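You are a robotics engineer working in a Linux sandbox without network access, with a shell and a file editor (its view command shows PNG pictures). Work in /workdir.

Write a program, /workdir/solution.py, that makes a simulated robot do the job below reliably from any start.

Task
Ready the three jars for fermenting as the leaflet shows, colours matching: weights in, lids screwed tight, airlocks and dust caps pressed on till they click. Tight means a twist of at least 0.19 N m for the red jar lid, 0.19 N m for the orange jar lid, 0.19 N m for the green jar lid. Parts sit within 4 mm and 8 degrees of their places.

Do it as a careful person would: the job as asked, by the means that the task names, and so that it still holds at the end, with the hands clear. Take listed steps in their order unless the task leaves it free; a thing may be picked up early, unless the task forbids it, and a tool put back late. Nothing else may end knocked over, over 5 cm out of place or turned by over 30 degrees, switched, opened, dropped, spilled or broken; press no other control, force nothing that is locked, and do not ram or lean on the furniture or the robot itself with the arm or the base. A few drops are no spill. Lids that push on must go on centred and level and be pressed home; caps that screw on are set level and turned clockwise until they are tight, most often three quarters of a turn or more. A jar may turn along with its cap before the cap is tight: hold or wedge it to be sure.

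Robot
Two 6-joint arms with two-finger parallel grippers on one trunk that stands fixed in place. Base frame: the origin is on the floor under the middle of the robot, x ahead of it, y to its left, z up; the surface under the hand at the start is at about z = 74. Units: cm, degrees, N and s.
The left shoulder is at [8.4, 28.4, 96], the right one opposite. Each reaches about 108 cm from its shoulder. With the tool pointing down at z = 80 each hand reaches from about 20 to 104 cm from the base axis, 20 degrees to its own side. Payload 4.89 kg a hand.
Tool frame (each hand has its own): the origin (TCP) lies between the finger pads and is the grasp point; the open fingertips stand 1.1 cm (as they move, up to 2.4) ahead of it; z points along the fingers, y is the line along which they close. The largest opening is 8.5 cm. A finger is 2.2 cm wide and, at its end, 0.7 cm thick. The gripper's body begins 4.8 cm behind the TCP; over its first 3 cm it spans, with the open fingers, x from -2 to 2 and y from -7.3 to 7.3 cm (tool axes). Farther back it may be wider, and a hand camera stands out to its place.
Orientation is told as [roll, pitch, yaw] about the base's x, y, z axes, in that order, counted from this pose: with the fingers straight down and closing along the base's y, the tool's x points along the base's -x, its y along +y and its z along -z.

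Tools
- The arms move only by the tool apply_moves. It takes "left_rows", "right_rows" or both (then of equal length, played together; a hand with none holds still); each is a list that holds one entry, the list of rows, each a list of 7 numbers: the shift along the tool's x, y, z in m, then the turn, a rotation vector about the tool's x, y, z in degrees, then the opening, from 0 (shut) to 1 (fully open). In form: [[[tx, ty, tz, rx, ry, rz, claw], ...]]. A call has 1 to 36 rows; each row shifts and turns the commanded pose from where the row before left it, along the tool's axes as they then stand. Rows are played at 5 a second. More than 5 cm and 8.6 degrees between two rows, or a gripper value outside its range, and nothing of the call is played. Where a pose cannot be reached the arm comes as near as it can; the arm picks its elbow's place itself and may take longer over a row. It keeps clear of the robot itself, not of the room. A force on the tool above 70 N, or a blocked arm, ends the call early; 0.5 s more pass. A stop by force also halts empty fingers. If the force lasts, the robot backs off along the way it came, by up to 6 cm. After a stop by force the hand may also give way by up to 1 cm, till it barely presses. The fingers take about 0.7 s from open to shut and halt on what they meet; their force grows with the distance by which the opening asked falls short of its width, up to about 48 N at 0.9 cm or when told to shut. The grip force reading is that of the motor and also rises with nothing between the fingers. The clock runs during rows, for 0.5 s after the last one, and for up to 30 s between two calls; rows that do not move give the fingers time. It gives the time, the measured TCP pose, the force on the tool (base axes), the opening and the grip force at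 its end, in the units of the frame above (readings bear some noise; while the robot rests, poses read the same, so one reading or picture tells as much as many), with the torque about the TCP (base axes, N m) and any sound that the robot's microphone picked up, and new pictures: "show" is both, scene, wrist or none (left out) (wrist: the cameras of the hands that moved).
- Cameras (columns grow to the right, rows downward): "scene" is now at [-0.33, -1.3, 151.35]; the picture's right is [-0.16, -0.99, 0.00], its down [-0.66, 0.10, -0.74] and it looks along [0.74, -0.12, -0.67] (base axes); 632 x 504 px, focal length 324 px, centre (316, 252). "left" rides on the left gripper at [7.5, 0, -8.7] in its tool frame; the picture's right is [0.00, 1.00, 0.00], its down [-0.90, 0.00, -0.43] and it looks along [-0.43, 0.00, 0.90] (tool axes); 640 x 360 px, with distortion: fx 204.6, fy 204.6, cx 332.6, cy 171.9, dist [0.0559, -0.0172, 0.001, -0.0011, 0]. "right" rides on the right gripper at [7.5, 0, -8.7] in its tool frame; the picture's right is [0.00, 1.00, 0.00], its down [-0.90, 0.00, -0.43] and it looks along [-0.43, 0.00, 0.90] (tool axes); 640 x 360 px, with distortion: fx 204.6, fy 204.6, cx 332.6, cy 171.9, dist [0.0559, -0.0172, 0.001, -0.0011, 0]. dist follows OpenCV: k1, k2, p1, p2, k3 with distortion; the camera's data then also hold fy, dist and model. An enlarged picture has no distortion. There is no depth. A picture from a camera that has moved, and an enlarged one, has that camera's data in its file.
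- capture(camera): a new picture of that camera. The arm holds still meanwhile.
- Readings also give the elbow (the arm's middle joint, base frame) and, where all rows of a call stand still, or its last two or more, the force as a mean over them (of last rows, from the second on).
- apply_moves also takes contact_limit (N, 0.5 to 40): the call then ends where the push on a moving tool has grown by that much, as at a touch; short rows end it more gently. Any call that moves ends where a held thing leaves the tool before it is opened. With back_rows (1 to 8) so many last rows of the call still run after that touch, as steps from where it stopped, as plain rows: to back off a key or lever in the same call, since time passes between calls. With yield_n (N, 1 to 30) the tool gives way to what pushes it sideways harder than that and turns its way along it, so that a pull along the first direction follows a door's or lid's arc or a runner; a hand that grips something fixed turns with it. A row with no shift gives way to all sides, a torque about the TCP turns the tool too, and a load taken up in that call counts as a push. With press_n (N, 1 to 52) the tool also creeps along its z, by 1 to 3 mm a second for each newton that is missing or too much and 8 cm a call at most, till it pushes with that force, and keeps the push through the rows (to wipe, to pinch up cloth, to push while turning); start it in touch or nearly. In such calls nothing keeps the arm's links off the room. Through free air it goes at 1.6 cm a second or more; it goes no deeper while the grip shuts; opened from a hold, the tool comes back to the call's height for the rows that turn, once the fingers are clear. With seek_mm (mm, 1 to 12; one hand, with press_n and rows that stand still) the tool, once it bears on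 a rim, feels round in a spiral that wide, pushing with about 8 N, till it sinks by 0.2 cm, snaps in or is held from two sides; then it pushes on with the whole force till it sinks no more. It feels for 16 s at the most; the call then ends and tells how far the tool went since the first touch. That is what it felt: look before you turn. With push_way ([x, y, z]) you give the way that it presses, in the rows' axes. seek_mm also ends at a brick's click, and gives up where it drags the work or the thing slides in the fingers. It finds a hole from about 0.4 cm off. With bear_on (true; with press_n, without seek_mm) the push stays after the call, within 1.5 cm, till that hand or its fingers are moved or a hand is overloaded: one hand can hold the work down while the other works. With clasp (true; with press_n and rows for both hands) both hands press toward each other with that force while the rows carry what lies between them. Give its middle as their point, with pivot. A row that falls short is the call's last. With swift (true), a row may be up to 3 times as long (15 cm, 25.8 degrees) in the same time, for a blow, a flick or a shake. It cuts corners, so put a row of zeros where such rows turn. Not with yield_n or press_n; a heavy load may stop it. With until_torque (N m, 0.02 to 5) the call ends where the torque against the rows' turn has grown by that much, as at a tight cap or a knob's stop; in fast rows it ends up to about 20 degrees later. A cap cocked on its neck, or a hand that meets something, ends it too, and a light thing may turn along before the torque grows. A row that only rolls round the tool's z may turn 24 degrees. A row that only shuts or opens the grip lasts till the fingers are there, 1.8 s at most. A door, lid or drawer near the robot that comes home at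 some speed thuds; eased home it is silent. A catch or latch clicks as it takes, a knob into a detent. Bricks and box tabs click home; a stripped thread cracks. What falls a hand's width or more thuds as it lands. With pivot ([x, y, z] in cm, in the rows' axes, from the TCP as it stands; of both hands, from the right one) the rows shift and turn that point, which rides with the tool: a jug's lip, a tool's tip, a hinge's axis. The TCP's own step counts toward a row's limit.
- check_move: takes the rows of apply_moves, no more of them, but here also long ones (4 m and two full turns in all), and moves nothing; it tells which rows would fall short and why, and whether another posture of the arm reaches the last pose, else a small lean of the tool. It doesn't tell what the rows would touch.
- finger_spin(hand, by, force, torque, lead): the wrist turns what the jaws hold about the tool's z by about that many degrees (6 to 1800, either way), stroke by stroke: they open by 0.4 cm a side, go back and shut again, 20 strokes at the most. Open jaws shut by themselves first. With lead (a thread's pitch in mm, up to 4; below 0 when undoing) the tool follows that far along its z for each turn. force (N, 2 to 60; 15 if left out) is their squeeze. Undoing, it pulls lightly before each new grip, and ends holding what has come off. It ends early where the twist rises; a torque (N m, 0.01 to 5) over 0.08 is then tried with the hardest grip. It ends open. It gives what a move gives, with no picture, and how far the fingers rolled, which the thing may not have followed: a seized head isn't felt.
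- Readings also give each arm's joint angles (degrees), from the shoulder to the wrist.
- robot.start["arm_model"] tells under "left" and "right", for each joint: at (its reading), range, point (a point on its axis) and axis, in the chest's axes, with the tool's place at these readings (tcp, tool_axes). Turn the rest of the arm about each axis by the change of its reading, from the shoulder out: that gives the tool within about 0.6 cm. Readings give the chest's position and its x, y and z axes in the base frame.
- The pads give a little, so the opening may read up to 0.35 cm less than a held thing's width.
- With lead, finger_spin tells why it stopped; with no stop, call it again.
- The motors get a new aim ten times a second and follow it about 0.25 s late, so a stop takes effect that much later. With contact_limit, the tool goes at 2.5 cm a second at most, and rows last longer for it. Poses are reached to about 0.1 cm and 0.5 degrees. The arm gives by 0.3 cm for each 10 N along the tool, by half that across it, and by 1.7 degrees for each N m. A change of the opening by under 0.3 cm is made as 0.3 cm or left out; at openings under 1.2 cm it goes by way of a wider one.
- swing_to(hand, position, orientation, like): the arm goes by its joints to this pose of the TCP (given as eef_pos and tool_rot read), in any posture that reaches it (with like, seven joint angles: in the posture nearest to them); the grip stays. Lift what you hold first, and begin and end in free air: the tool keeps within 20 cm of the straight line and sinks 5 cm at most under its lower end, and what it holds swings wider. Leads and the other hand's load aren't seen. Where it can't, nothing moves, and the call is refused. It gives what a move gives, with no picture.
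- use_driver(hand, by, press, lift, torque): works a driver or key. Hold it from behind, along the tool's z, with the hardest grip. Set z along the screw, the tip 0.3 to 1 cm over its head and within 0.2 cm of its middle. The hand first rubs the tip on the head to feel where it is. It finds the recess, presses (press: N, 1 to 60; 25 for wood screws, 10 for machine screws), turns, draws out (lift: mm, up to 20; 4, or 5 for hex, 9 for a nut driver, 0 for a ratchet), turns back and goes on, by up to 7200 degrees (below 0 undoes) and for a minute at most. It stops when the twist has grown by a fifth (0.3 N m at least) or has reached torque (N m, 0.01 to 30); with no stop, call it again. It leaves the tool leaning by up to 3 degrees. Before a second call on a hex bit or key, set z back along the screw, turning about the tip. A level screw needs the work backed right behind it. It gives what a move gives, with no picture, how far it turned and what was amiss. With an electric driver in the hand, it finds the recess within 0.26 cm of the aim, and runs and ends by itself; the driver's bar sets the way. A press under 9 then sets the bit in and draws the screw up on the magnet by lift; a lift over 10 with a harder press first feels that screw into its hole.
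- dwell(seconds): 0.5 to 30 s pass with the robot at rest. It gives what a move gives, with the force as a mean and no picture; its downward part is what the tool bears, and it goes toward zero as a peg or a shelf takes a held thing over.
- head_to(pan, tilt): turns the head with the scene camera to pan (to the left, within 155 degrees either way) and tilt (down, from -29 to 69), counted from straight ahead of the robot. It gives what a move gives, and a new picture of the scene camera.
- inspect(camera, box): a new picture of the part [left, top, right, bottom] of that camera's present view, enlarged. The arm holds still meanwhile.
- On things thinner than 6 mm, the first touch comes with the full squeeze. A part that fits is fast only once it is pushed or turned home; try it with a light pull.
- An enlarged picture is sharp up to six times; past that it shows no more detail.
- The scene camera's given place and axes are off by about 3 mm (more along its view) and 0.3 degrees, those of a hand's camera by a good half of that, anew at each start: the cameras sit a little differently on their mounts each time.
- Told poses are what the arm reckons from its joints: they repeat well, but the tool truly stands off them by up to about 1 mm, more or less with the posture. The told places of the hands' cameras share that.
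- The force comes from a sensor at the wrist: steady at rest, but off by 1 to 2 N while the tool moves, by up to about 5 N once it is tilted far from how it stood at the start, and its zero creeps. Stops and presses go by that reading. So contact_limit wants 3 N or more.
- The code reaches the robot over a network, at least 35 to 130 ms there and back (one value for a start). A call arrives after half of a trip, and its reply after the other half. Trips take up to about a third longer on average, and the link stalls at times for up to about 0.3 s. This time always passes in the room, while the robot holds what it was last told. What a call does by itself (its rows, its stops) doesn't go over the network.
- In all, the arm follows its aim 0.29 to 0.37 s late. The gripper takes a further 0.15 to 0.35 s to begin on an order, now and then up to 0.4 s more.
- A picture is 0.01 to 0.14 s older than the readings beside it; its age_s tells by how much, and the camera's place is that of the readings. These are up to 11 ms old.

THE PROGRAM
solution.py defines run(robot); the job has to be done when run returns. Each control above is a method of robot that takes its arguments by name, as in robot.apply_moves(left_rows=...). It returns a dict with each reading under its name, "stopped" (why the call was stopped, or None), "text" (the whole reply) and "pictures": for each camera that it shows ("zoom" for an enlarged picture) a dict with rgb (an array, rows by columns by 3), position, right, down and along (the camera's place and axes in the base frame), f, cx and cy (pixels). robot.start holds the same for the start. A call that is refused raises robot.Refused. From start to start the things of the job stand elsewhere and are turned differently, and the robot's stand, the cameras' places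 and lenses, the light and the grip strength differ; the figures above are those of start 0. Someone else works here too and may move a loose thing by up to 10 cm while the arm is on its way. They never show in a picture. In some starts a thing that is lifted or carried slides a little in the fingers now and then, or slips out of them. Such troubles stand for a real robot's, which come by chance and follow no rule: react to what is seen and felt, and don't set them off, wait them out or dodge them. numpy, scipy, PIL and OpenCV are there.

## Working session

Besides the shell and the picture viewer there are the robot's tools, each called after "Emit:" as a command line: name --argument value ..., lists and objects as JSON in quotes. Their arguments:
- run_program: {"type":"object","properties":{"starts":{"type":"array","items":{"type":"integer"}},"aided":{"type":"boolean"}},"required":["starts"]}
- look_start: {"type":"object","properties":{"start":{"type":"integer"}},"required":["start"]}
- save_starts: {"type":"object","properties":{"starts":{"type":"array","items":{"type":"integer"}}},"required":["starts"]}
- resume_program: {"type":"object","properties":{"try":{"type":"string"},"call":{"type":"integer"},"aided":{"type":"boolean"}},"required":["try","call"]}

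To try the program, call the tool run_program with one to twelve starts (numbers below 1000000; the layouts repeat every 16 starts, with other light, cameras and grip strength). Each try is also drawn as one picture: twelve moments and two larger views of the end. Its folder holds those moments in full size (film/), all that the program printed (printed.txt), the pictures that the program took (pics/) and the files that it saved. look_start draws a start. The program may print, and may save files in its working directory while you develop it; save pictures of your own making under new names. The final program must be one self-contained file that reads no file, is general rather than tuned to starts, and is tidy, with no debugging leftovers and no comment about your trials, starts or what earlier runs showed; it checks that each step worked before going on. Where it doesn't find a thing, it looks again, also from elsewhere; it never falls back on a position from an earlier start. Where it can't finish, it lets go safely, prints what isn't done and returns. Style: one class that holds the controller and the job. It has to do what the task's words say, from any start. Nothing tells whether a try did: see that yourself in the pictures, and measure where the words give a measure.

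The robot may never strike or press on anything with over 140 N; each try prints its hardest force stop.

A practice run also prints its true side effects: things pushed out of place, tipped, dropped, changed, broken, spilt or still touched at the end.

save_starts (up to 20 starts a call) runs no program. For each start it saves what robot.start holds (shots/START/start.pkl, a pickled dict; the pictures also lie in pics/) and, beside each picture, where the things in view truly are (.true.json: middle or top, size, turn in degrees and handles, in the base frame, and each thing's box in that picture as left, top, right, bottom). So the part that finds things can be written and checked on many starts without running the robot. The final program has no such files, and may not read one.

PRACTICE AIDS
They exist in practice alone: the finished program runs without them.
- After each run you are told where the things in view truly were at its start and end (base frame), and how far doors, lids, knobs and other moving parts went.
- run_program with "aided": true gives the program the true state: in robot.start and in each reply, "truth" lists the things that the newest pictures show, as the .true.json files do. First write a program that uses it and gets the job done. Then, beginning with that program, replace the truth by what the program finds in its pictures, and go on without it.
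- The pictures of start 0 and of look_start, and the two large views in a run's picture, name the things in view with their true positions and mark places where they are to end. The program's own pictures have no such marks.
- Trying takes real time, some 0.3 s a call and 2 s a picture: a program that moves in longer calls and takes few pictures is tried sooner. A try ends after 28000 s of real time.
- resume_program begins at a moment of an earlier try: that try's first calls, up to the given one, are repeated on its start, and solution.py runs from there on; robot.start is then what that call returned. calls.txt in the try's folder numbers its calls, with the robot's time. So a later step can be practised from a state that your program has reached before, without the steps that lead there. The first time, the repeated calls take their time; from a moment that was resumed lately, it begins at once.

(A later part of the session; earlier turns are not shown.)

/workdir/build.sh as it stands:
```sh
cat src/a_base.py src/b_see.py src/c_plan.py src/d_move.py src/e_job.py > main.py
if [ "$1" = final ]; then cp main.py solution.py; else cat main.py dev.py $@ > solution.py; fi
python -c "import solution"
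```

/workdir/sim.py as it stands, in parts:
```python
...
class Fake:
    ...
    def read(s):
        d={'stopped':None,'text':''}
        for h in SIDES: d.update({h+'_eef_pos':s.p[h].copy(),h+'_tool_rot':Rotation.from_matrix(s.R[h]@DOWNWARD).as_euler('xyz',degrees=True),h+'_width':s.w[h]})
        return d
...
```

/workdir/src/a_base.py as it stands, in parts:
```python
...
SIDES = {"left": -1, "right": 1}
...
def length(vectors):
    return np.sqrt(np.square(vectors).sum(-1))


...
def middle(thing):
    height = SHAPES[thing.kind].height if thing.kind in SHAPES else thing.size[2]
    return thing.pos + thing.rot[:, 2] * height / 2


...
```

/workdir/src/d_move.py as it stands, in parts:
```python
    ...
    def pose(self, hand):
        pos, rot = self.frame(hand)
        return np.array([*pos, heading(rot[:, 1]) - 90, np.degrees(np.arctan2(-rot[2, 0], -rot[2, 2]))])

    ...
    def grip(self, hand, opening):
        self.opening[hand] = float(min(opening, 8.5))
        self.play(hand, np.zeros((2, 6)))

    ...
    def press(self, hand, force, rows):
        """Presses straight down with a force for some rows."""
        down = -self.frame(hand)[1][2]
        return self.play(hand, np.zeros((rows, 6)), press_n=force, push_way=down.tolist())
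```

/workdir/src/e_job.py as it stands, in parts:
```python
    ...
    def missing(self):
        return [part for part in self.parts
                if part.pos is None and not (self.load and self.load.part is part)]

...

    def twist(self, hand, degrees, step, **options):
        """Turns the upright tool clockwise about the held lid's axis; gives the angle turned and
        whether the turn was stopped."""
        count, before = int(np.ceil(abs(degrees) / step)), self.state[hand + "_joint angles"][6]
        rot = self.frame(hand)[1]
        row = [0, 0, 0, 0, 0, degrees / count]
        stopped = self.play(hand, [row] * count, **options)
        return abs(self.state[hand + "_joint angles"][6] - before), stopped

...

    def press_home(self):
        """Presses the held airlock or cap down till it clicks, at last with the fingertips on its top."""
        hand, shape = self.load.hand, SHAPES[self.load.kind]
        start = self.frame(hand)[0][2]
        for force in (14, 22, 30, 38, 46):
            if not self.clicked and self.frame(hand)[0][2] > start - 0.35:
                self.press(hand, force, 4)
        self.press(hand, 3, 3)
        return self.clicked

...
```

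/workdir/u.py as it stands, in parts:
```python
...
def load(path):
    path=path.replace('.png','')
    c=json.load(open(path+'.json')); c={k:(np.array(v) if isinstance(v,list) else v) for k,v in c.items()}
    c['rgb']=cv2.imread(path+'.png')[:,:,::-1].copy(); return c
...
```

```bash
cd /workdir && python - <<'E'
s=open('src/e_job.py').read()
a=s.index("    def twist("); b=s.index("    def press_home")
s=s[:a]+'''    def roll(self, hand, degrees, step, **options):
        """Turns the upright tool clockwise; gives the angle turned and why it stopped, if it did."""
        count, room = int(np.ceil(abs(degrees) / step)), self.roll_room(hand)
        stopped = self.play(hand, [[0, 0, 0, 0, 0, degrees / count]] * count, **options)
        return room - self.roll_room(hand), stopped

    def roll_room(self, hand):
        """How far the last joint can still turn the tool clockwise."""
        return 168 - SIDES[hand] * self.state[hand + "_joint angles"][6]

    def screw_down(self):
        """Screws the held lid tight, wedging the jar in its pocket by pressing on it."""
        hand, turned = self.load.hand, 0
        zero = self.state[hand + "_moment"][2]
        for _ in range(14):
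            if self.roll_room(hand) < 45:
                self.press(hand, 1, 3)
                self.grip(hand, self.load.width + 1.4)
                self.roll(hand, self.roll_room(hand) - 330, 22)
                zero = self.state[hand + "_moment"][2]
                self.grip(hand, 0)
            angle, stopped = self.roll(hand, self.roll_room(hand), 12, press_n=12, until_torque=0.12)
            turned += angle
            if stopped and self.roll_room(hand) >= 30:
                turned += self.roll(hand, 30, 2, press_n=23, until_torque=0.27 - (self.state[hand + "_moment"][2] - zero))[0]
                if self.state[hand + "_moment"][2] - zero > 0.24:
                    break
        self.press(hand, 1, 3)
        return True

'''+s[b:]
open('src/e_job.py','w').write(s)
E
cat > dev.py <<'E'


# ======================= development only =======================
import pickle, time, traceback, copy, builtins
np.set_printoptions(precision=2, suppress=True, linewidth=200)
_log = []
def log(*a): _log.append(' '.join(map(str, a)))
def print(*a): log('PRINT', *a); builtins.print(*a)
def tname(t):
    if t.kind == 'weight': return 'pickling weight'
    if t.kind == 'holder': return 'jar holder'
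    if t.kind == 'jar': return {'red': 'radish', 'orange': 'carrot', 'green': 'bean'}[t.colour] + ' jar'
    return t.colour + {'lid': ' jar lid', 'cap': ' dust cap', 'airlock': ' airlock'}.get(t.kind, '?')
class Proxy:
    def __init__(s, r): s.r = r; s.start = r.start; s.Refused = r.Refused; s.n = 0; s.truth = []; s.zooms = 0; s.last = None
    def __getattr__(s, k):
        def f(**kw):
            s.n += 1; r = getattr(s.r, k)(**kw); s.last = r
            if k == 'inspect': s.zooms += 1
            t = r.get('truth')
            if t and r.get('pictures'): s.truth = t['things'] if isinstance(t, dict) else t
            return r
        return f
class Dev(JarSetter):
    fits = []; marks = {}
    def err(s, t):
        c = [x for x in s.robot.truth if x['name'] == tname(t)]
        if not c: return ''
        x = min(c, key=lambda x: length(x['centre'] - middle(t)))
        return f"err {middle(t) - x['centre']} tilt {np.degrees(np.arccos(np.clip(t.rot[2,2],-1,1))):.1f}/{x['tilt']}"
    def snapshot(s): return pickle.dumps({k: v for k, v in vars(s).items() if k not in ('robot', 'scene', 'state')} | dict(state={k: v for k, v in s.state.items() if k.startswith(('left', 'right'))}))
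    def play(s, hand, rows, **o):
        r = super().play(hand, rows, **o); d = s.state
        extra = [l[:90] for l in d['text'].split('\n') if not l.startswith(('left_', 'right_', 'chest', 'head pan', 'time_s')) and 'joints allow' not in l and 'stops so far' not in l]
        import sys
        f = sys._getframe(1)
        while f.f_code.co_name in ('follow',): f = f.f_back
        log(f"  #{s.robot.n} t{d['time_s']} {f.f_code.co_name} {hand[0]} n{len(rows)}", s.pose(hand), 'F', d[hand + '_ft_force'], 'M', d[hand + '_moment'], 'w', d[hand + '_width'], d[hand + '_grip_force'], {k: v for k, v in o.items() if k != 'push_way'} or '', ' / '.join(extra).replace('the force on the tool changed by as much as was asked','TOUCH'))
        return r
    def fit(s, view, thing, shifts, turns=(), pivot=None):
        f, q = super().fit(view, thing, shifts, turns, pivot)
        import sys
        fr = sys._getframe(1)
        while fr.f_code.co_name in ('fit_resting', '<genexpr>'): fr = fr.f_back
        if view.camera != 'scene':
            s.fits.append(dict(by=fr.f_code.co_name, zoom=s.robot.zooms - 1, view={k: v for k, v in vars(view).items() if k not in ('rgb', 'tints', 'shades')}, args=pickle.dumps((thing, shifts, turns, pivot)), out=pickle.dumps(f), q=q, me=s.snapshot(), truth=s.robot.truth, n=s.robot.n))
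            log(f"  fit{len(s.fits)-1} z{s.robot.zooms-1} {fr.f_code.co_name} {thing.name} q{q:.2f} d{middle(f) - middle(thing)}", s.err(f), ('prior ' + s.err(thing)) if pivot is not None else '')
        return f, q
    def take(s, p, g):
        log(f"TAKE {p.name} {middle(p)} {g.hand} {g.pose} open {g.opening:.1f} cost {g.cost:.1f} direct {g.direct}"); return super().take(p, g)
    def advance(s, kind):
        s.marks[s.robot.n] = s.snapshot(), pickle.dumps({k: v for k, v in vars(s.scene).items() if k not in ('rgb', 'tints', 'shades')}); log('ADVANCE', kind, 'call', s.robot.n); return super().advance(kind)
    def mount(s, c):
        log('MOUNT', s.load.name, c); return super().mount(c)
    def put_aside(s, *a):
        log('ASIDE', s.load.name); return super().put_aside(*a)
    def label_votes(s, v):
        r = super().label_votes(v); log('votes', r); return r
    def get_bearings(s):
        super().get_bearings(); log('cam', s.camera_error, 'missing', [p.name for p in s.missing()])
RESUME = None
def run(robot):
    J = Dev(Proxy(robot)); t = time.time()
    try:
        if RESUME:
            me, scene, start = pickle.loads(RESUME); me = pickle.loads(me); me['state'].update({k: v for k, v in robot.start.items()})
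            vars(J).update(me); J.scene = Record(**pickle.loads(scene)); J.get_bearings = lambda: None
            J.robot.start = dict(pictures={c: dict(f=204.6, cx=332.6, cy=171.9, rgb=np.zeros((504, 632, 3) if c == 'scene' else (360, 640, 3), np.uint8)) for c in ('scene', 'left', 'right')})
            J.snapshot = lambda: b''
        J.run()
    except Exception: print(traceback.format_exc()[-900:])
    finally:
        builtins.print(f"real {time.time() - t:.0f}s cpu {time.process_time():.0f}s calls {J.robot.n} zooms {J.robot.zooms}", {c: ''.join(p.kind[0] + ('' if p.fast else '!') for p in st) for c, st in J.stacks.items()})
        open('log.txt', 'w').write('\n'.join(_log) + '\n'); pickle.dump((J.fits, J.marks), open('fits.pkl', 'wb'))
E
./build.sh; df -h /workdir | tail -1; (timeout 550 python sim.py 4 5 6 7 8 9 10 11 12 13 14 15 > /tmp/sim1.txt 2>&1 &)
```

```text
/dev/vda        252G  1.7G   80G   3% /
```

Emit:
run_program --starts '[5]' --aided true

```text
start 5: the program ran to its end; ended at 917 s after 516 calls; force stops 0; side effects: none; picture: runs/012_start5/film.png
truly, at the start (base frame, cm): jar holder middle [86.3, -16.3, 75.4], turned -89.0 degrees; radish jar middle [70.2, -10.4, 79.2], turned -38.0 degrees; pickling weight middle [97.6, -2.9, 75.1], turned 13.0 degrees; carrot jar middle [69.2, 3.6, 79.2], turned -105.0 degrees; pickling weight middle [82.8, 11.2, 75.1], turned -138.0 degrees; bean jar middle [75.6, 23.7, 79.2], turned -176.0 degrees; pickling weight middle [91.6, 25.7, 75.1], turned 135.0 degrees; red jar lid middle [97.8, -39.9, 74.9], turned 64.0 degrees; red airlock middle [76.6, -52.8, 75.6], turned 147.0 degrees; red dust cap middle [73.7, -21.5, 74.7], turned 29.0 degrees; orange jar lid middle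 [68.0, -44.0, 74.9], turned -42.0 degrees; orange airlock middle [99.4, -49.8, 75.6], turned 115.0 degrees; orange dust cap middle [66.4, -21.1, 74.7], turned 39.0 degrees; green jar lid middle [82.0, -39.2, 74.9], turned -94.0 degrees; green airlock middle [71.9, -30.3, 75.6], turned -78.0 degrees; green dust cap middle [95.8, -27.6, 74.7], turned 158.0 degrees
truly, at the end (base frame, cm): jar holder middle [86.6, -16.2, 75.4], turned -90.0 degrees; radish jar middle [86.7, -7.5, 80.0], turned 173.0 degrees; pickling weight middle [86.7, -7.6, 83.5], turned 150.0 degrees; carrot jar middle [86.8, -16.0, 80.0], turned 74.0 degrees; pickling weight middle [86.8, -24.5, 83.5], turned 4.0 degrees; bean jar middle [86.8, -24.5, 80.0], turned -141.0 degrees; pickling weight middle [86.8, -16.0, 83.5], turned -47.0 degrees; red jar lid middle [86.7, -7.5, 85.0], turned -142.0 degrees; red airlock middle [86.7, -7.5, 88.5], turned 180.0 degrees; red dust cap middle [86.7, -7.5, 91.7], turned -92.0 degrees; orange jar lid middle [86.8, -16.0, 85.0], turned 91.0 degrees; orange airlock middle [86.8, -16.0, 88.6], turned 169.0 degrees; orange dust cap middle [86.8, -16.0, 91.8], turned 38.0 degrees; green jar lid middle [86.8, -24.5, 85.0], turned -86.0 degrees; green airlock middle [86.8, -24.5, 88.6], turned 179.0 degrees; green dust cap middle [86.8, -24.5, 91.8], turned 128.0 degrees
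Trying again: the second weight doesn't lie as the grasp was planned.
Trying again: the seat of the orange airlock isn't to be seen clearly.
real 1251s cpu 27s calls 516 zooms 106 {'red': 'jwla!c', 'orange': 'jwla!c', 'green': 'jwla!c'}
```

```bash
cd /workdir && cat /tmp/sim1.txt; ls runs/012_start5; grep -v "^  #" runs/012_start5/log.txt | cut -c1-175 | grep -v "^ADV" | awk '!(/refind/ && prev ~ /refind/ && $2==z && $4 $5==nm){print} {prev=$0; z=$2; nm=$4 $5}' | sed 's/  */ /g' | head -150
```

```text
4 OK cpu4 sim377 ops16 gA:r15(15)>[74,-25] gA:r-15(10)
5 OK cpu6 sim443 ops19 sW:l0(14)>[80,8] tW:l0(14)>[80,8] fW:l30(17)>[80,5] rL:r15(15)>[72,-10]
6 OK cpu11 sim468 ops20 gC:r0(14)>[75,-22] HOLDERright 5.6cm 0deg tW:l0(14)>[75,12] fW:l0(14)>[75,12] gA:r0(19)>[74,-35]
7 OK cpu8 sim417 ops17 HOLDERright 4.0cm 6deg rJ:l30(10) gL:r15(15)>[75,-18] rA:r-30(16)
8 OK cpu12 sim522 ops22 HOLDERright 1.6cm 0deg rA:l-30(21)>[72,15] oJ:l30(10) fW:l0(14)>[75,8] sW:l30(16)>[75,5] rL:r0(14)>[72,-8] gL:r15(15)>[80,-28] gA:r15(17)>[74,-25]
9 OK cpu4 sim374 ops16 rJ:l45(10) tW:l0(14)>[80,8] gA:r-15(13)
10 OK cpu7 sim457 ops19 sW:l15(15)>[78,15] rL:r0(14)>[75,-15] oL:l45(21)>[72,5] gA:r15(15)>[69,-3] gA:r-15(11) gC:r15(10)
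11 OK cpu7 sim427 ops18 HOLDERright 5.6cm 12deg rL:r0(14)>[72,8] oL:r15(16)>[80,-20]
12 OK cpu7 sim458 ops19 oC:r15(15)>[82,-35] oJ:r30(10) tW:l0(14)>[80,10] sW:l15(16)>[80,8] rC:r-15(19)>[78,5]
13 OK cpu7 sim417 ops17 tW:l0(14)>[78,15] gA:r-15(21)>[81,-38]
14 OK cpu5 sim397 ops18 rC:r15(16)>[78,-8] tW:r15(15)>[78,2] fW:r30(17)>[78,-30]
15 OK cpu13 sim469 ops19 oL:r0(14)>[75,-5] HOLDERleft 1.0cm 0deg oA:l-30(21)>[87,30] rL:r0(14)>[72,10]
calls.txt
film
film.png
fits.pkl
log.txt
pics
printed.txt
solution.py
votes -1.4866666666666668
 fit0 z5 refind holder q0.98 d[-0.22 0.12 0. ] err [-0.14 0.21 0. ] tilt 0.0/0 
votes 0.0
 fit2 z5 search orange airlock q0.31 d[-0.67 0.84 0. ] err [-39.06 32.47 -0.02] tilt 90.0/90 
 fit3 z5 search orange airlock q0.20 d[0.57 0.09 0. ] err [-37.86 31.51 -0.02] tilt 90.0/90 
 fit4 z5 search orange airlock q0.13 d[0.13 0.01 0. ] err [-38.14 31.72 -0.02] tilt 90.0/90 
 fit5 z6 search orange airlock q0.19 d[0.02 0.66 0. ] err [-38.25 32.4 -0.02] tilt 90.0/90 
 fit6 z6 search orange airlock q0.19 d[0.45 0.1 0. ] err [-37.76 31.5 -0.02] tilt 90.0/90 
 fit7 z6 search orange airlock q0.19 d[0.09 0.12 0. ] err [-38.28 31.23 -0.02] tilt 90.0/90 
 fit8 z7 search orange airlock q0.13 d[0.03 0.01 0. ] err [-39.11 21.76 -0.02] tilt 90.0/90 
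 fit9 z7 search orange airlock q0.24 d[-0.07 -0.13 0. ] err [-39.25 22.08 -0.02] tilt 90.0/90 
 fit10 z7 search orange airlock q0.25 d[-0.08 0.07 0. ] err [-39.26 22.9 -0.02] tilt 90.0/90 
 fit11 z8 search orange airlock q0.12 d[ 0.07 -0.11 0. ] err [-39. 68.89 -0.02] tilt 90.0/90 
 fit12 z8 search orange airlock q0.19 d[-0.07 -0.17 0. ] err [-39.2 68.63 -0.02] tilt 90.0/90 
 fit13 z8 search orange airlock q0.20 d[-0.03 0.07 0. ] err [-39.21 68.02 -0.02] tilt 90.0/90 
 fit14 z8 search orange airlock q0.24 d[-0.09 0.02 0. ] err [-37.87 51.49 -0.02] tilt 90.0/90 
 fit15 z8 search orange airlock q0.29 d[-0.36 -0.49 0. ] err [-37.72 50.88 -0.02] tilt 90.0/90 
 fit16 z8 search orange airlock q0.28 d[-0.01 0.19 0. ] err [-38.09 52.18 -0.02] tilt 90.0/90 
 fit17 z8 search orange airlock q0.39 d[ 0.24 -0.08 0. ] err [-38.36 47.65 -0.02] tilt 90.0/90 
 fit18 z8 search orange airlock q0.27 d[-0.3 0.24 0. ] err [-37.48 51.19 -0.02] tilt 90.0/90 
 fit19 z8 search orange airlock q0.23 d[-0.16 -0.04 0. ] err [-38.81 47.13 -0.02] tilt 90.0/90 
 fit20 z8 search orange airlock q0.26 d[-0.34 -0.02 0. ] err [-37.7 51.52 -0.02] tilt 90.0/90 
 fit21 z8 search orange airlock q0.27 d[-0.28 -0. 0. ] err [-38.06 51.64 -0.02] tilt 90.0/90 
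 fit22 z8 search orange airlock q0.30 d[-0.45 0.28 0. ] err [-38.59 52.25 -0.02] tilt 90.0/90 
 fit23 z9 search orange airlock q0.10 d[-0.24 0.24 0. ] err [-38.84 87.6 -0.02] tilt 90.0/90 
 fit24 z9 search orange airlock q0.20 d[-0.23 0.06 0. ] err [-39.03 87.15 -0.02] tilt 90.0/90 
 fit25 z9 search orange airlock q0.21 d[-0.27 0.24 0. ] err [-39.03 88.19 -0.02] tilt 90.0/90 
cam {'scene': array([-0.22, 0.12, 0. ]), 'left': array([ 0.1 , -0.13, 0.02]), 'right': array([ 0.46, -0.18, -0.2 ])} missing ['orange airlock']
TAKE orange jar [69.06 3.78 79.25] right [69.06 3.78 82.42 0. 0. ] open 8.3 cost 3.2 direct True
 fit26 z10 refind orange jar q1.02 d[-0.13 -0.21 0. ] err [-0.27 -0.03 0.05] tilt 0.0/0 
 fit28 z11 refind orange jar q0.82 d[-0.03 -0.01 0. ] err [-0.3 -0.04 0.05] tilt 0.0/0 
MOUNT orange jar orange
 fit30 z12 check_load orange jar q0.91 d[-0.05 -0.04 0.03] err [-0.29 -0.01 -0.02] tilt 0.2/0 prior err [-0.24 0.03 -0.05] tilt 0.2/0
 fit31 z12 check_load orange jar q0.89 d[-0.06 -0.04 0.03] err [-0.29 -0.01 -0.02] tilt 0.2/0 prior err [-0.24 0.03 -0.05] tilt 0.2/0
 fit32 z12 find_seat holder q0.93 d[-0.08 -0.14 0. ] err [-0.21 0.07 0. ] tilt 0.0/0 
TAKE red jar [ 70.05 -10.16 79.25] right [ 70.05 -10.16 82.42 -0. 0. ] open 8.3 cost 3.8 direct True
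 fit33 z13 refind red jar q0.94 d[-0.1 -0.19 0. ] err [-0.25 0.05 0.05] tilt 0.0/0 
 fit35 z14 refind red jar q0.87 d[-0.02 -0.01 0. ] err [-0.28 0.04 0.05] tilt 0.0/0 
MOUNT red jar red
 fit37 z15 check_load red jar q0.77 d[ 0.01 -0.15 0.07] err [-0.03 -0.33 0.02] tilt 0.5/0 prior err [-0.04 -0.18 -0.05] tilt 0.1/0
 fit38 z15 check_load red jar q0.80 d[ 0. -0.17 0.08] err [-0.04 -0.35 0.03] tilt 0.6/0 prior err [-0.04 -0.18 -0.05] tilt 0.1/0
 fit39 z15 find_seat holder q0.88 d[ 0.18 -0.16 0. ] err [-0.03 -0.1 0. ] tilt 0.0/0 
TAKE green jar [75.42 23.93 79.25] right [75.22 23.81 82.39 30. 15. ] open 8.3 cost 6.4 direct True
 fit40 z16 refind green jar q0.87 d[-0.15 -0.34 0. ] err [-0.33 -0.11 0.05] tilt 0.0/0 
 fit42 z17 refind green jar q0.87 d[-0.09 -0.09 0. ] err [-0.42 -0.2 0.05] tilt 0.0/0 
MOUNT green jar green
 fit44 z18 check_load green jar q0.99 d[-0.02 -0.04 -0.06] err [-0.13 0.36 -0.04] tilt 0.4/1 prior err [-0.11 0.4 0.02] tilt 0.4/1
 fit45 z18 check_load green jar q0.98 d[-0.02 -0.06 -0.07] err [-0.12 0.34 -0.05] tilt 0.3/1 prior err [-0.11 0.4 0.02] tilt 0.4/1
 fit46 z18 find_seat holder q0.90 d[-0.07 0.38 0. ] err [-0.1 0.29 0. ] tilt 0.0/0 
TAKE third weight [82.81 11.44 75.1 ] left [82.81 11.44 77.85 -0. 0. ] open 4.2 cost 14.0 direct False
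 fit47 z19 refind third weight q0.88 d[-0.03 -0.2 0. ] err [-0.02 0.05 0. ] tilt 0.0/0 
 fit49 z20 refind third weight q0.78 d[-0.01 -0.02 0. ] err [-0.02 0.03 0. ] tilt 0.0/0 
ASIDE third weight
 fit51 z21 check_load third weight q0.89 d[-0.02 0.03 -0.04] err [-0.08 0.05 -0.08] tilt 1.9/0 prior err [-0.06 0.02 -0.04] tilt 0.3/0
 fit52 z21 check_load third weight q0.89 d[-0.02 0.03 -0.04] err [-0.08 0.05 -0.08] tilt 2.1/0 prior err [-0.06 0.02 -0.04] tilt 0.3/0
TAKE third weight [80.01 7.47 75.1 ] right [80.01 7.47 77.85 0. 0. ] open 4.2 cost 3.4 direct True
 fit53 z22 refind third weight q0.89 d[-0.19 -0.04 0. ] err [-0.19 0.03 0. ] tilt 0.0/0 
 fit55 z23 refind third weight q0.86 d[0. 0.02 0. ] err [-0.19 0.05 0. ] tilt 0.0/0 
MOUNT third weight green
 fit57 z24 check_load third weight q0.84 d[ 0.02 -0.02 -0.03] err [-0.12 0.01 -0.04] tilt 2.1/1 prior err [-0.14 0.03 -0.01] tilt 0.4/1
 fit58 z24 check_load third weight q0.84 d[ 0.03 -0.02 -0.04] err [-0.12 0.01 -0.05] tilt 2.3/1 prior err [-0.14 0.03 -0.01] tilt 0.4/1
 fit59 z24 find_seat green jar q1.12 d[-0.06 -0.34 0. ] err [-0.22 0.05 0.05] tilt 0.0/0 
TAKE first weight [91.63 25.92 75.1 ] left [91.63 25.92 77.85 0. 0. ] open 4.2 cost 14.1 direct False
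 fit60 z25 refind first weight q0.82 d[-0.08 -0.23 0. ] err [-0.04 -0. 0. ] tilt 0.0/0 
 fit62 z26 refind first weight q0.85 d[-0.01 -0.02 0. ] err [-0.05 -0.02 0. ] tilt 0.0/0 
ASIDE first weight
 fit64 z27 check_load first weight q0.90 d[ 0.07 -0.03 0.03] err [-0.02 0.08 0.01] tilt 2.1/1 prior err [-0.09 0.11 -0.02] tilt 0.2/1
 fit65 z27 check_load first weight q0.90 d[ 0.07 -0.03 0.03] err [-0.02 0.08 0.01] tilt 2.2/1 prior err [-0.09 0.11 -0.02] tilt 0.2/1
TAKE first weight [79.95 7.5 75.1 ] right [79.95 7.5 77.85 0. 0. ] open 4.2 cost 3.5 direct True
 fit66 z28 refind first weight q0.84 d[-0.06 -0.01 0. ] err [-0.21 -0. 0. ] tilt 0.0/0 
 fit68 z29 refind first weight q0.86 d[-0.01 -0.02 0. ] err [-0.22 -0.02 0. ] tilt 0.0/0 
MOUNT first weight orange
 fit70 z30 check_load first weight q0.80 d[ 0.06 -0.04 -0.01] err [-0.17 -0.03 -0.1 ] tilt 2.0/0 prior err [-0.23 0.01 -0.09] tilt 0.1/0
 fit71 z30 check_load first weight q0.80 d[ 0.06 -0.03 -0.01] err [-0.18 -0.03 -0.1 ] tilt 2.1/0 prior err [-0.23 0.01 -0.09] tilt 0.1/0
 fit72 z30 find_seat orange jar q1.19 d[ 0.08 -0. 0. ] err [-0.23 0.06 0.05] tilt 0.0/0 
TAKE second weight [97.61 -2.68 75.1 ] left [ 96.92 -1.99 77.59 -45. 30. ] open 4.2 cost 16.8 direct False
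 fit73 z31 refind second weight q0.79 d[-0.05 -0.02 0. ] err [-0.04 0.19 0. ] tilt 0.0/0 
 fit75 z32 refind second weight q0.78 d[0.01 0.02 0. ] err [-0.03 0.21 0. ] tilt 0.0/0 
ASIDE second weight
 fit77 z33 check_load second weight q0.80 d[ 0.24 0.01 -0.18] err [ 0.2 0.01 -0.17] tilt 2.9/0 prior err [-0.04 -0. 0. ] tilt 0.3/0
 fit78 z33 check_load second weight q0.82 d[ 0.28 0.01 -0.21] err [ 0.24 0.01 -0.21] tilt 3.2/0 prior err [-0.04 -0. 0. ] tilt 0.3/0
 fit79 z34 check_load second weight q0.81 d[ 0.01 -0.01 0. ] err [ 0.23 0.09 -0.24] tilt 0.6/3 prior err [ 0.22 0.09 -0.24] tilt 0.3/3
 fit80 z34 check_load second weight q0.82 d[ 0.02 -0.01 -0.01] err [ 0.25 0.09 -0.25] tilt 0.6/3 prior err [ 0.22 0.09 -0.24] tilt 0.3/3
TAKE second weight [74.96 2.51 75.1 ] right [74.96 2.51 77.85 -0. 0. ] open 4.2 cost 3.8 direct True
 fit81 z35 refind second weight q0.84 d[-0.46 -0.02 0. ] err [-0.2 -0. 0. ] tilt 0.0/0 
 fit83 z36 refind second weight q0.03 d[ 0.08 -0.27 0. ] err [ 4.18 -5.58 0. ] tilt 0.0/0 
 fit85 z37 search second weight q0.79 d[0.01 0.06 0. ] err [-0.22 0.05 0. ] tilt 0.0/0 
 fit86 z38 refind second weight q0.86 d[-0. 0. 0.] err [-0.22 0.05 0. ] tilt 0.0/0 
PRINT Trying again: the second weight doesn't lie as the grasp was planned.
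TAKE second weight [70.18 7.85 75.1 ] right [70.18 7.85 77.85 -0. 0. ] open 4.2 cost 3.7 direct True
 fit88 z39 refind second weight q0.84 d[ 0.03 -0.02 0. ] err [-0.2 0.03 0. ] tilt 0.0/0 
 fit90 z40 refind second weight q0.89 d[ 0. -0.01 0. ] err [-0.2 0.02 0. ] tilt 0.0/0 
MOUNT second weight red
 fit92 z41 check_load second weight q0.82 d[-0.03 0. -0.09] err [-0.15 0.11 -0.07] tilt 1.8/0 prior err [-0.13 0.11 0.02] tilt 0.2/0
 fit93 z41 check_load second weight q0.81 d[-0.02 0. -0.09] err [-0.15 0.11 -0.07] tilt 2.0/0 prior err [-0.13 0.11 0.02] tilt 0.2/0
 fit94 z41 find_seat red jar q1.09 d[-0.12 0.01 0. ] err [-0.25 0.2 0.05] tilt 0.0/0 
TAKE green lid [ 81.8 -39.01 74.95] right [ 81.8 -39.01 76.32 -0. 0. ] open 8.5 cost 3.4 direct True
 fit95 z42 refind green lid q0.86 d[-0.08 -0.17 0. ] err [-0.27 0.02 0.05] tilt 0.0/0 
 fit97 z43 refind green lid q0.81 d[-0. 0. 0.] err [-0.28 0.03 0.05] tilt 0.0/0 
MOUNT green lid green
 fit99 z44 check_load green lid q0.79 d[-0.08 0.02 0.07] err [-0.22 0.2 0.05] tilt 0.2/0 prior err [-0.14 0.19 -0.02] tilt 0.2/0
 fit100 z44 check_load green lid q0.78 d[-0.08 0.02 0.08] err [-0.22 0.21 0.06] tilt 0.3/0 prior err [-0.14 0.19 -0.02] tilt 0.2/0
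 fit101 z44 find_seat green jar q1.10 d[-0. 0.1 0. ] err [-0.23 0.15 0.05] tilt 0.0/0 
TAKE orange lid [ 67.84 -43.82 74.95] right [ 67.84 -43.82 76.32 0. 0. ] open 8.5 cost 3.7 direct True
 fit102 z45 refind orange lid q0.89 d[-0.06 -0.14 0. ] err [-0.22 0.04 0.05] tilt 0.0/0 
 fit104 z46 refind orange lid q0.83 d[ 0.03 -0. 0. ] err [-0.2 0.04 0.05] tilt 0.0/0 
MOUNT orange lid orange
 fit106 z47 check_load orange lid q0.83 d[-0. -0.09 0.08] err [-0.15 -0.19 0.13] tilt 0.3/0 prior err [-0.15 -0.1 0.05] tilt 0.1/0
 fit107 z47 check_load orange lid q0.83 d[-0. -0.09 0.08] err [-0.15 -0.2 0.13] tilt 0.4/0 prior err [-0.15 -0.1 0.05] tilt 0.1/0
 fit108 z47 find_seat orange jar q1.16 d[ 0.19 -0.12 0. ] err [-0.14 -0.16 0.05] tilt 0.0/0 
TAKE red lid [ 97.67 -39.72 74.95] right [ 97.67 -39.72 76.32 -0. 0. ] open 8.5 cost 5.5 direct True
 fit109 z48 refind red lid q0.87 d[-0.06 -0.15 0. ] err [-0.19 0.02 0.05] tilt 0.0/0 
 fit111 z49 refind red lid q0.85 d[-0.05 -0.01 0. ] err [-0.24 0.01 0.05] tilt 0.0/0 
MOUNT red lid red
 fit113 z50 check_load red lid q0.82 d[ 0.09 -0.04 -0.01] err [ 0.1 -0.15 0. ] tilt 0.4/1 prior err [ 0.01 -0.1 0.01] tilt 0.4/1
 fit114 z50 check_load red lid q0.82 d[ 0.09 -0.04 -0.01] err [ 0.1 -0.15 0. ] tilt 0.4/1 prior err [ 0.01 -0.1 0.01] tilt 0.4/1
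 fit115 z50 find_seat red jar q1.19 d[ 0.47 -0.22 0. ] err [ 0.11 -0.13 0.05] tilt 0.0/0 
TAKE green airlock [ 71.77 -30.11 75.58] right [ 72.17 -32.11 76.47 -78.76 -45. ] open 6.0 cost 6.0 direct True
 fit116 z51 refind green airlock q0.73 d[0.1 0.01 0. ] err [-0.03 0.2 -0.02] tilt 90.0/90 
 fit118 z52 refind green airlock q0.67 d[0.02 0.01 0. ] err [-0.01 0.21 -0.02] tilt 90.0/90 
MOUNT green airlock green
 fit120 z53 check_load green airlock q0.79 d[-0.1 -0.03 -0.02] err [-0.16 -0.01 -0.23] tilt 0.4/1 prior err [-0.06 0.01 -0.21] tilt 0.5/1
 fit121 z53 check_load green airlock q0.77 d[-0.11 -0.03 -0.02] err [-0.18 -0.01 -0.23] tilt 0.3/1 prior err [-0.06 0.01 -0.21] tilt 0.5/1
 fit122 z53 find_seat green lid q0.77 d[0.11 0.25 0. ] err [-0.42 -0.01 0. ] tilt 0.0/0 
TAKE red airlock [ 76.5 -52.69 75.58] right [ 74.78 -51.59 76.47 147.37 -45. ] open 6.0 cost 6.5 direct True
 fit123 z54 refind red airlock q0.76 d[ 0.29 -0.05 0. ] err [ 0.18 0.05 -0.02] tilt 90.0/90 
 fit125 z55 refind red airlock q0.73 d[ 0.02 -0.01 0. ] err [ 0.21 0.04 -0.02] tilt 90.0/90 
MOUNT red airlock red
 fit127 z56 check_load red airlock q0.79 d[-0.06 -0.04 0.11] err [-0.2 0. -0.14] tilt 1.8/1 prior err [-0.14 0.04 -0.25] tilt 0.4/1
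 fit128 z56 check_load red airlock q0.81 d[-0.1 -0.04 0.13] err [-0.23 -0. -0.12] tilt 2.2/1 prior err [-0.14 0.04 -0.25] tilt 0.4/1
 fit129 z56 find_seat red lid q0.75 d[-0.13 0.23 0. ] err [-0.51 0.01 0. ] tilt 0.0/0 
 fit130 z57 check_load red airlock q0.72 d[-0.06 -0.02 -0.01] err [-0.3 0.01 -0.17] tilt 0.7/2 prior err [-0.24 0.03 -0.17] tilt 0.3/2
 fit131 z57 check_load red airlock q0.70 d[-0.06 -0.02 -0.01] err [-0.3 0.01 -0.18] tilt 0.7/2 prior err [-0.24 0.03 -0.17] tilt 0.3/2
 fit132 z57 find_seat red lid q0.76 d[0. 0. 0.] err [-0.51 0.01 0. ] tilt 0.0/0 
 fit133 z63 search orange airlock q0.21 d[-0.07 -0.26 0. ] err [-39.47 -15.81 -0.02] tilt 90.0/90 
 fit134 z63 search orange airlock q0.11 d[ 0.26 -0.1 0. ] err [-39.15 -25.99 -0.02] tilt 90.0/90 
 fit135 z63 search orange airlock q0.21 d[-0.02 0.07 0. ] err [-39.42 -25.22 -0.02] tilt 90.0/90 
 fit136 z63 search orange airlock q0.22 d[-0.06 0.45 0. ] err [-39.45 2.18 -0.02] tilt 90.0/90 
 fit137 z63 search orange airlock q0.18 d[0.04 0.3 0. ] err [-39.51 2.04 -0.02] tilt 90.0/90 
 fit138 z63 search orange airlock q0.13 d[0.2 0.07 0. ] err [-39.98 1.26 -0.02] tilt 90.0/90 
 fit139 z63 search orange airlock q0.27 d[0.12 0.03 0. ] err [-39.47 -2.46 -0.02] tilt 90.0/90 
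 fit140 z63 search orange airlock q0.28 d[-0.35 0.03 0. ] err [-39.47 -2.49 -0.02] tilt 90.0/90 
 fit141 z63 search orange airlock q0.14 d[0.01 0.1 0. ] err [-40.37 -2.34 -0.02] tilt 90.0/90 
 fit142 z64 search orange airlock q0.23 d[-0.03 -0.05 0. ] err [-39.44 -22.74 -0.02] tilt 90.0/90 
 fit143 z64 search orange airlock q0.23 d[-0.04 0.32 0. ] err [-39.46 -23.42 -0.02] tilt 90.0/90 
 fit144 z64 search orange airlock q0.21 d[-0.03 0.17 0. ] err [-39.44 -24.47 -0.02] tilt 90.0/90 
 fit145 z64 search orange airlock q0.20 d[ 0.06 -0.21 0. ] err [-39.52 12.49 -0.02] tilt 90.0/90 
 fit146 z64 search orange airlock q0.23 d[-0.07 -0.11 0. ] err [-39.5 11.67 -0.02] tilt 90.0/90 
 fit147 z64 search orange airlock q0.12 d[-0.25 0.02 0. ] err [-39.99 12.88 -0.02] tilt 90.0/90 
 fit148 z65 search orange airlock q0.27 d[-0.13 0.28 0. ] err [-39.53 6.9 -0.02] tilt 90.0/90 
```

View /workdir/runs/012_start5/film.png

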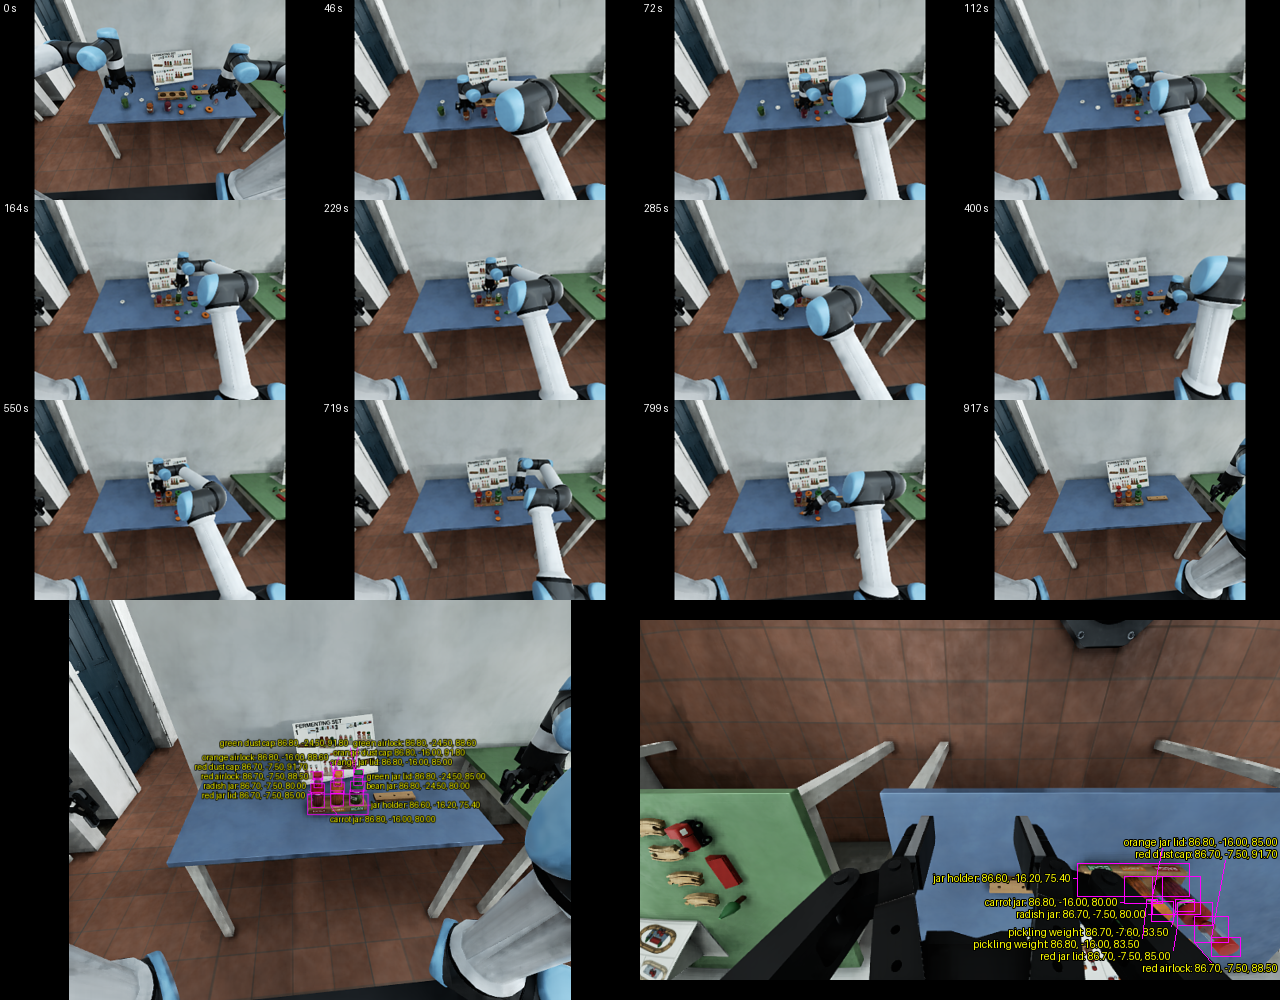

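```bash
cd /workdir && ls && cat build.sh && wc -l src/*.py
```

```text
build.sh
dev.py
e1.py
e2.py
e3.py
e4.py
e5.py
e6.py
e7.py
e8.py
elib.py
lay.py
main.py
mont.py
pics
pr.sh
runs
shots
sim.py
solution.py
src
start0
t1.py
t2.py
t3.py
t4.py
t5.py
u.py
v
cat src/a_base.py src/b_see.py src/c_plan.py src/d_move.py src/e_job.py > main.py
if [ "$1" = final ]; then cp main.py solution.py; else cat main.py dev.py $@ > solution.py; fi
python -c "import solution"
  418 src/a_base.py
  297 src/b_see.py
  280 src/c_plan.py
   93 src/d_move.py
  389 src/e_job.py
 1477 total
```

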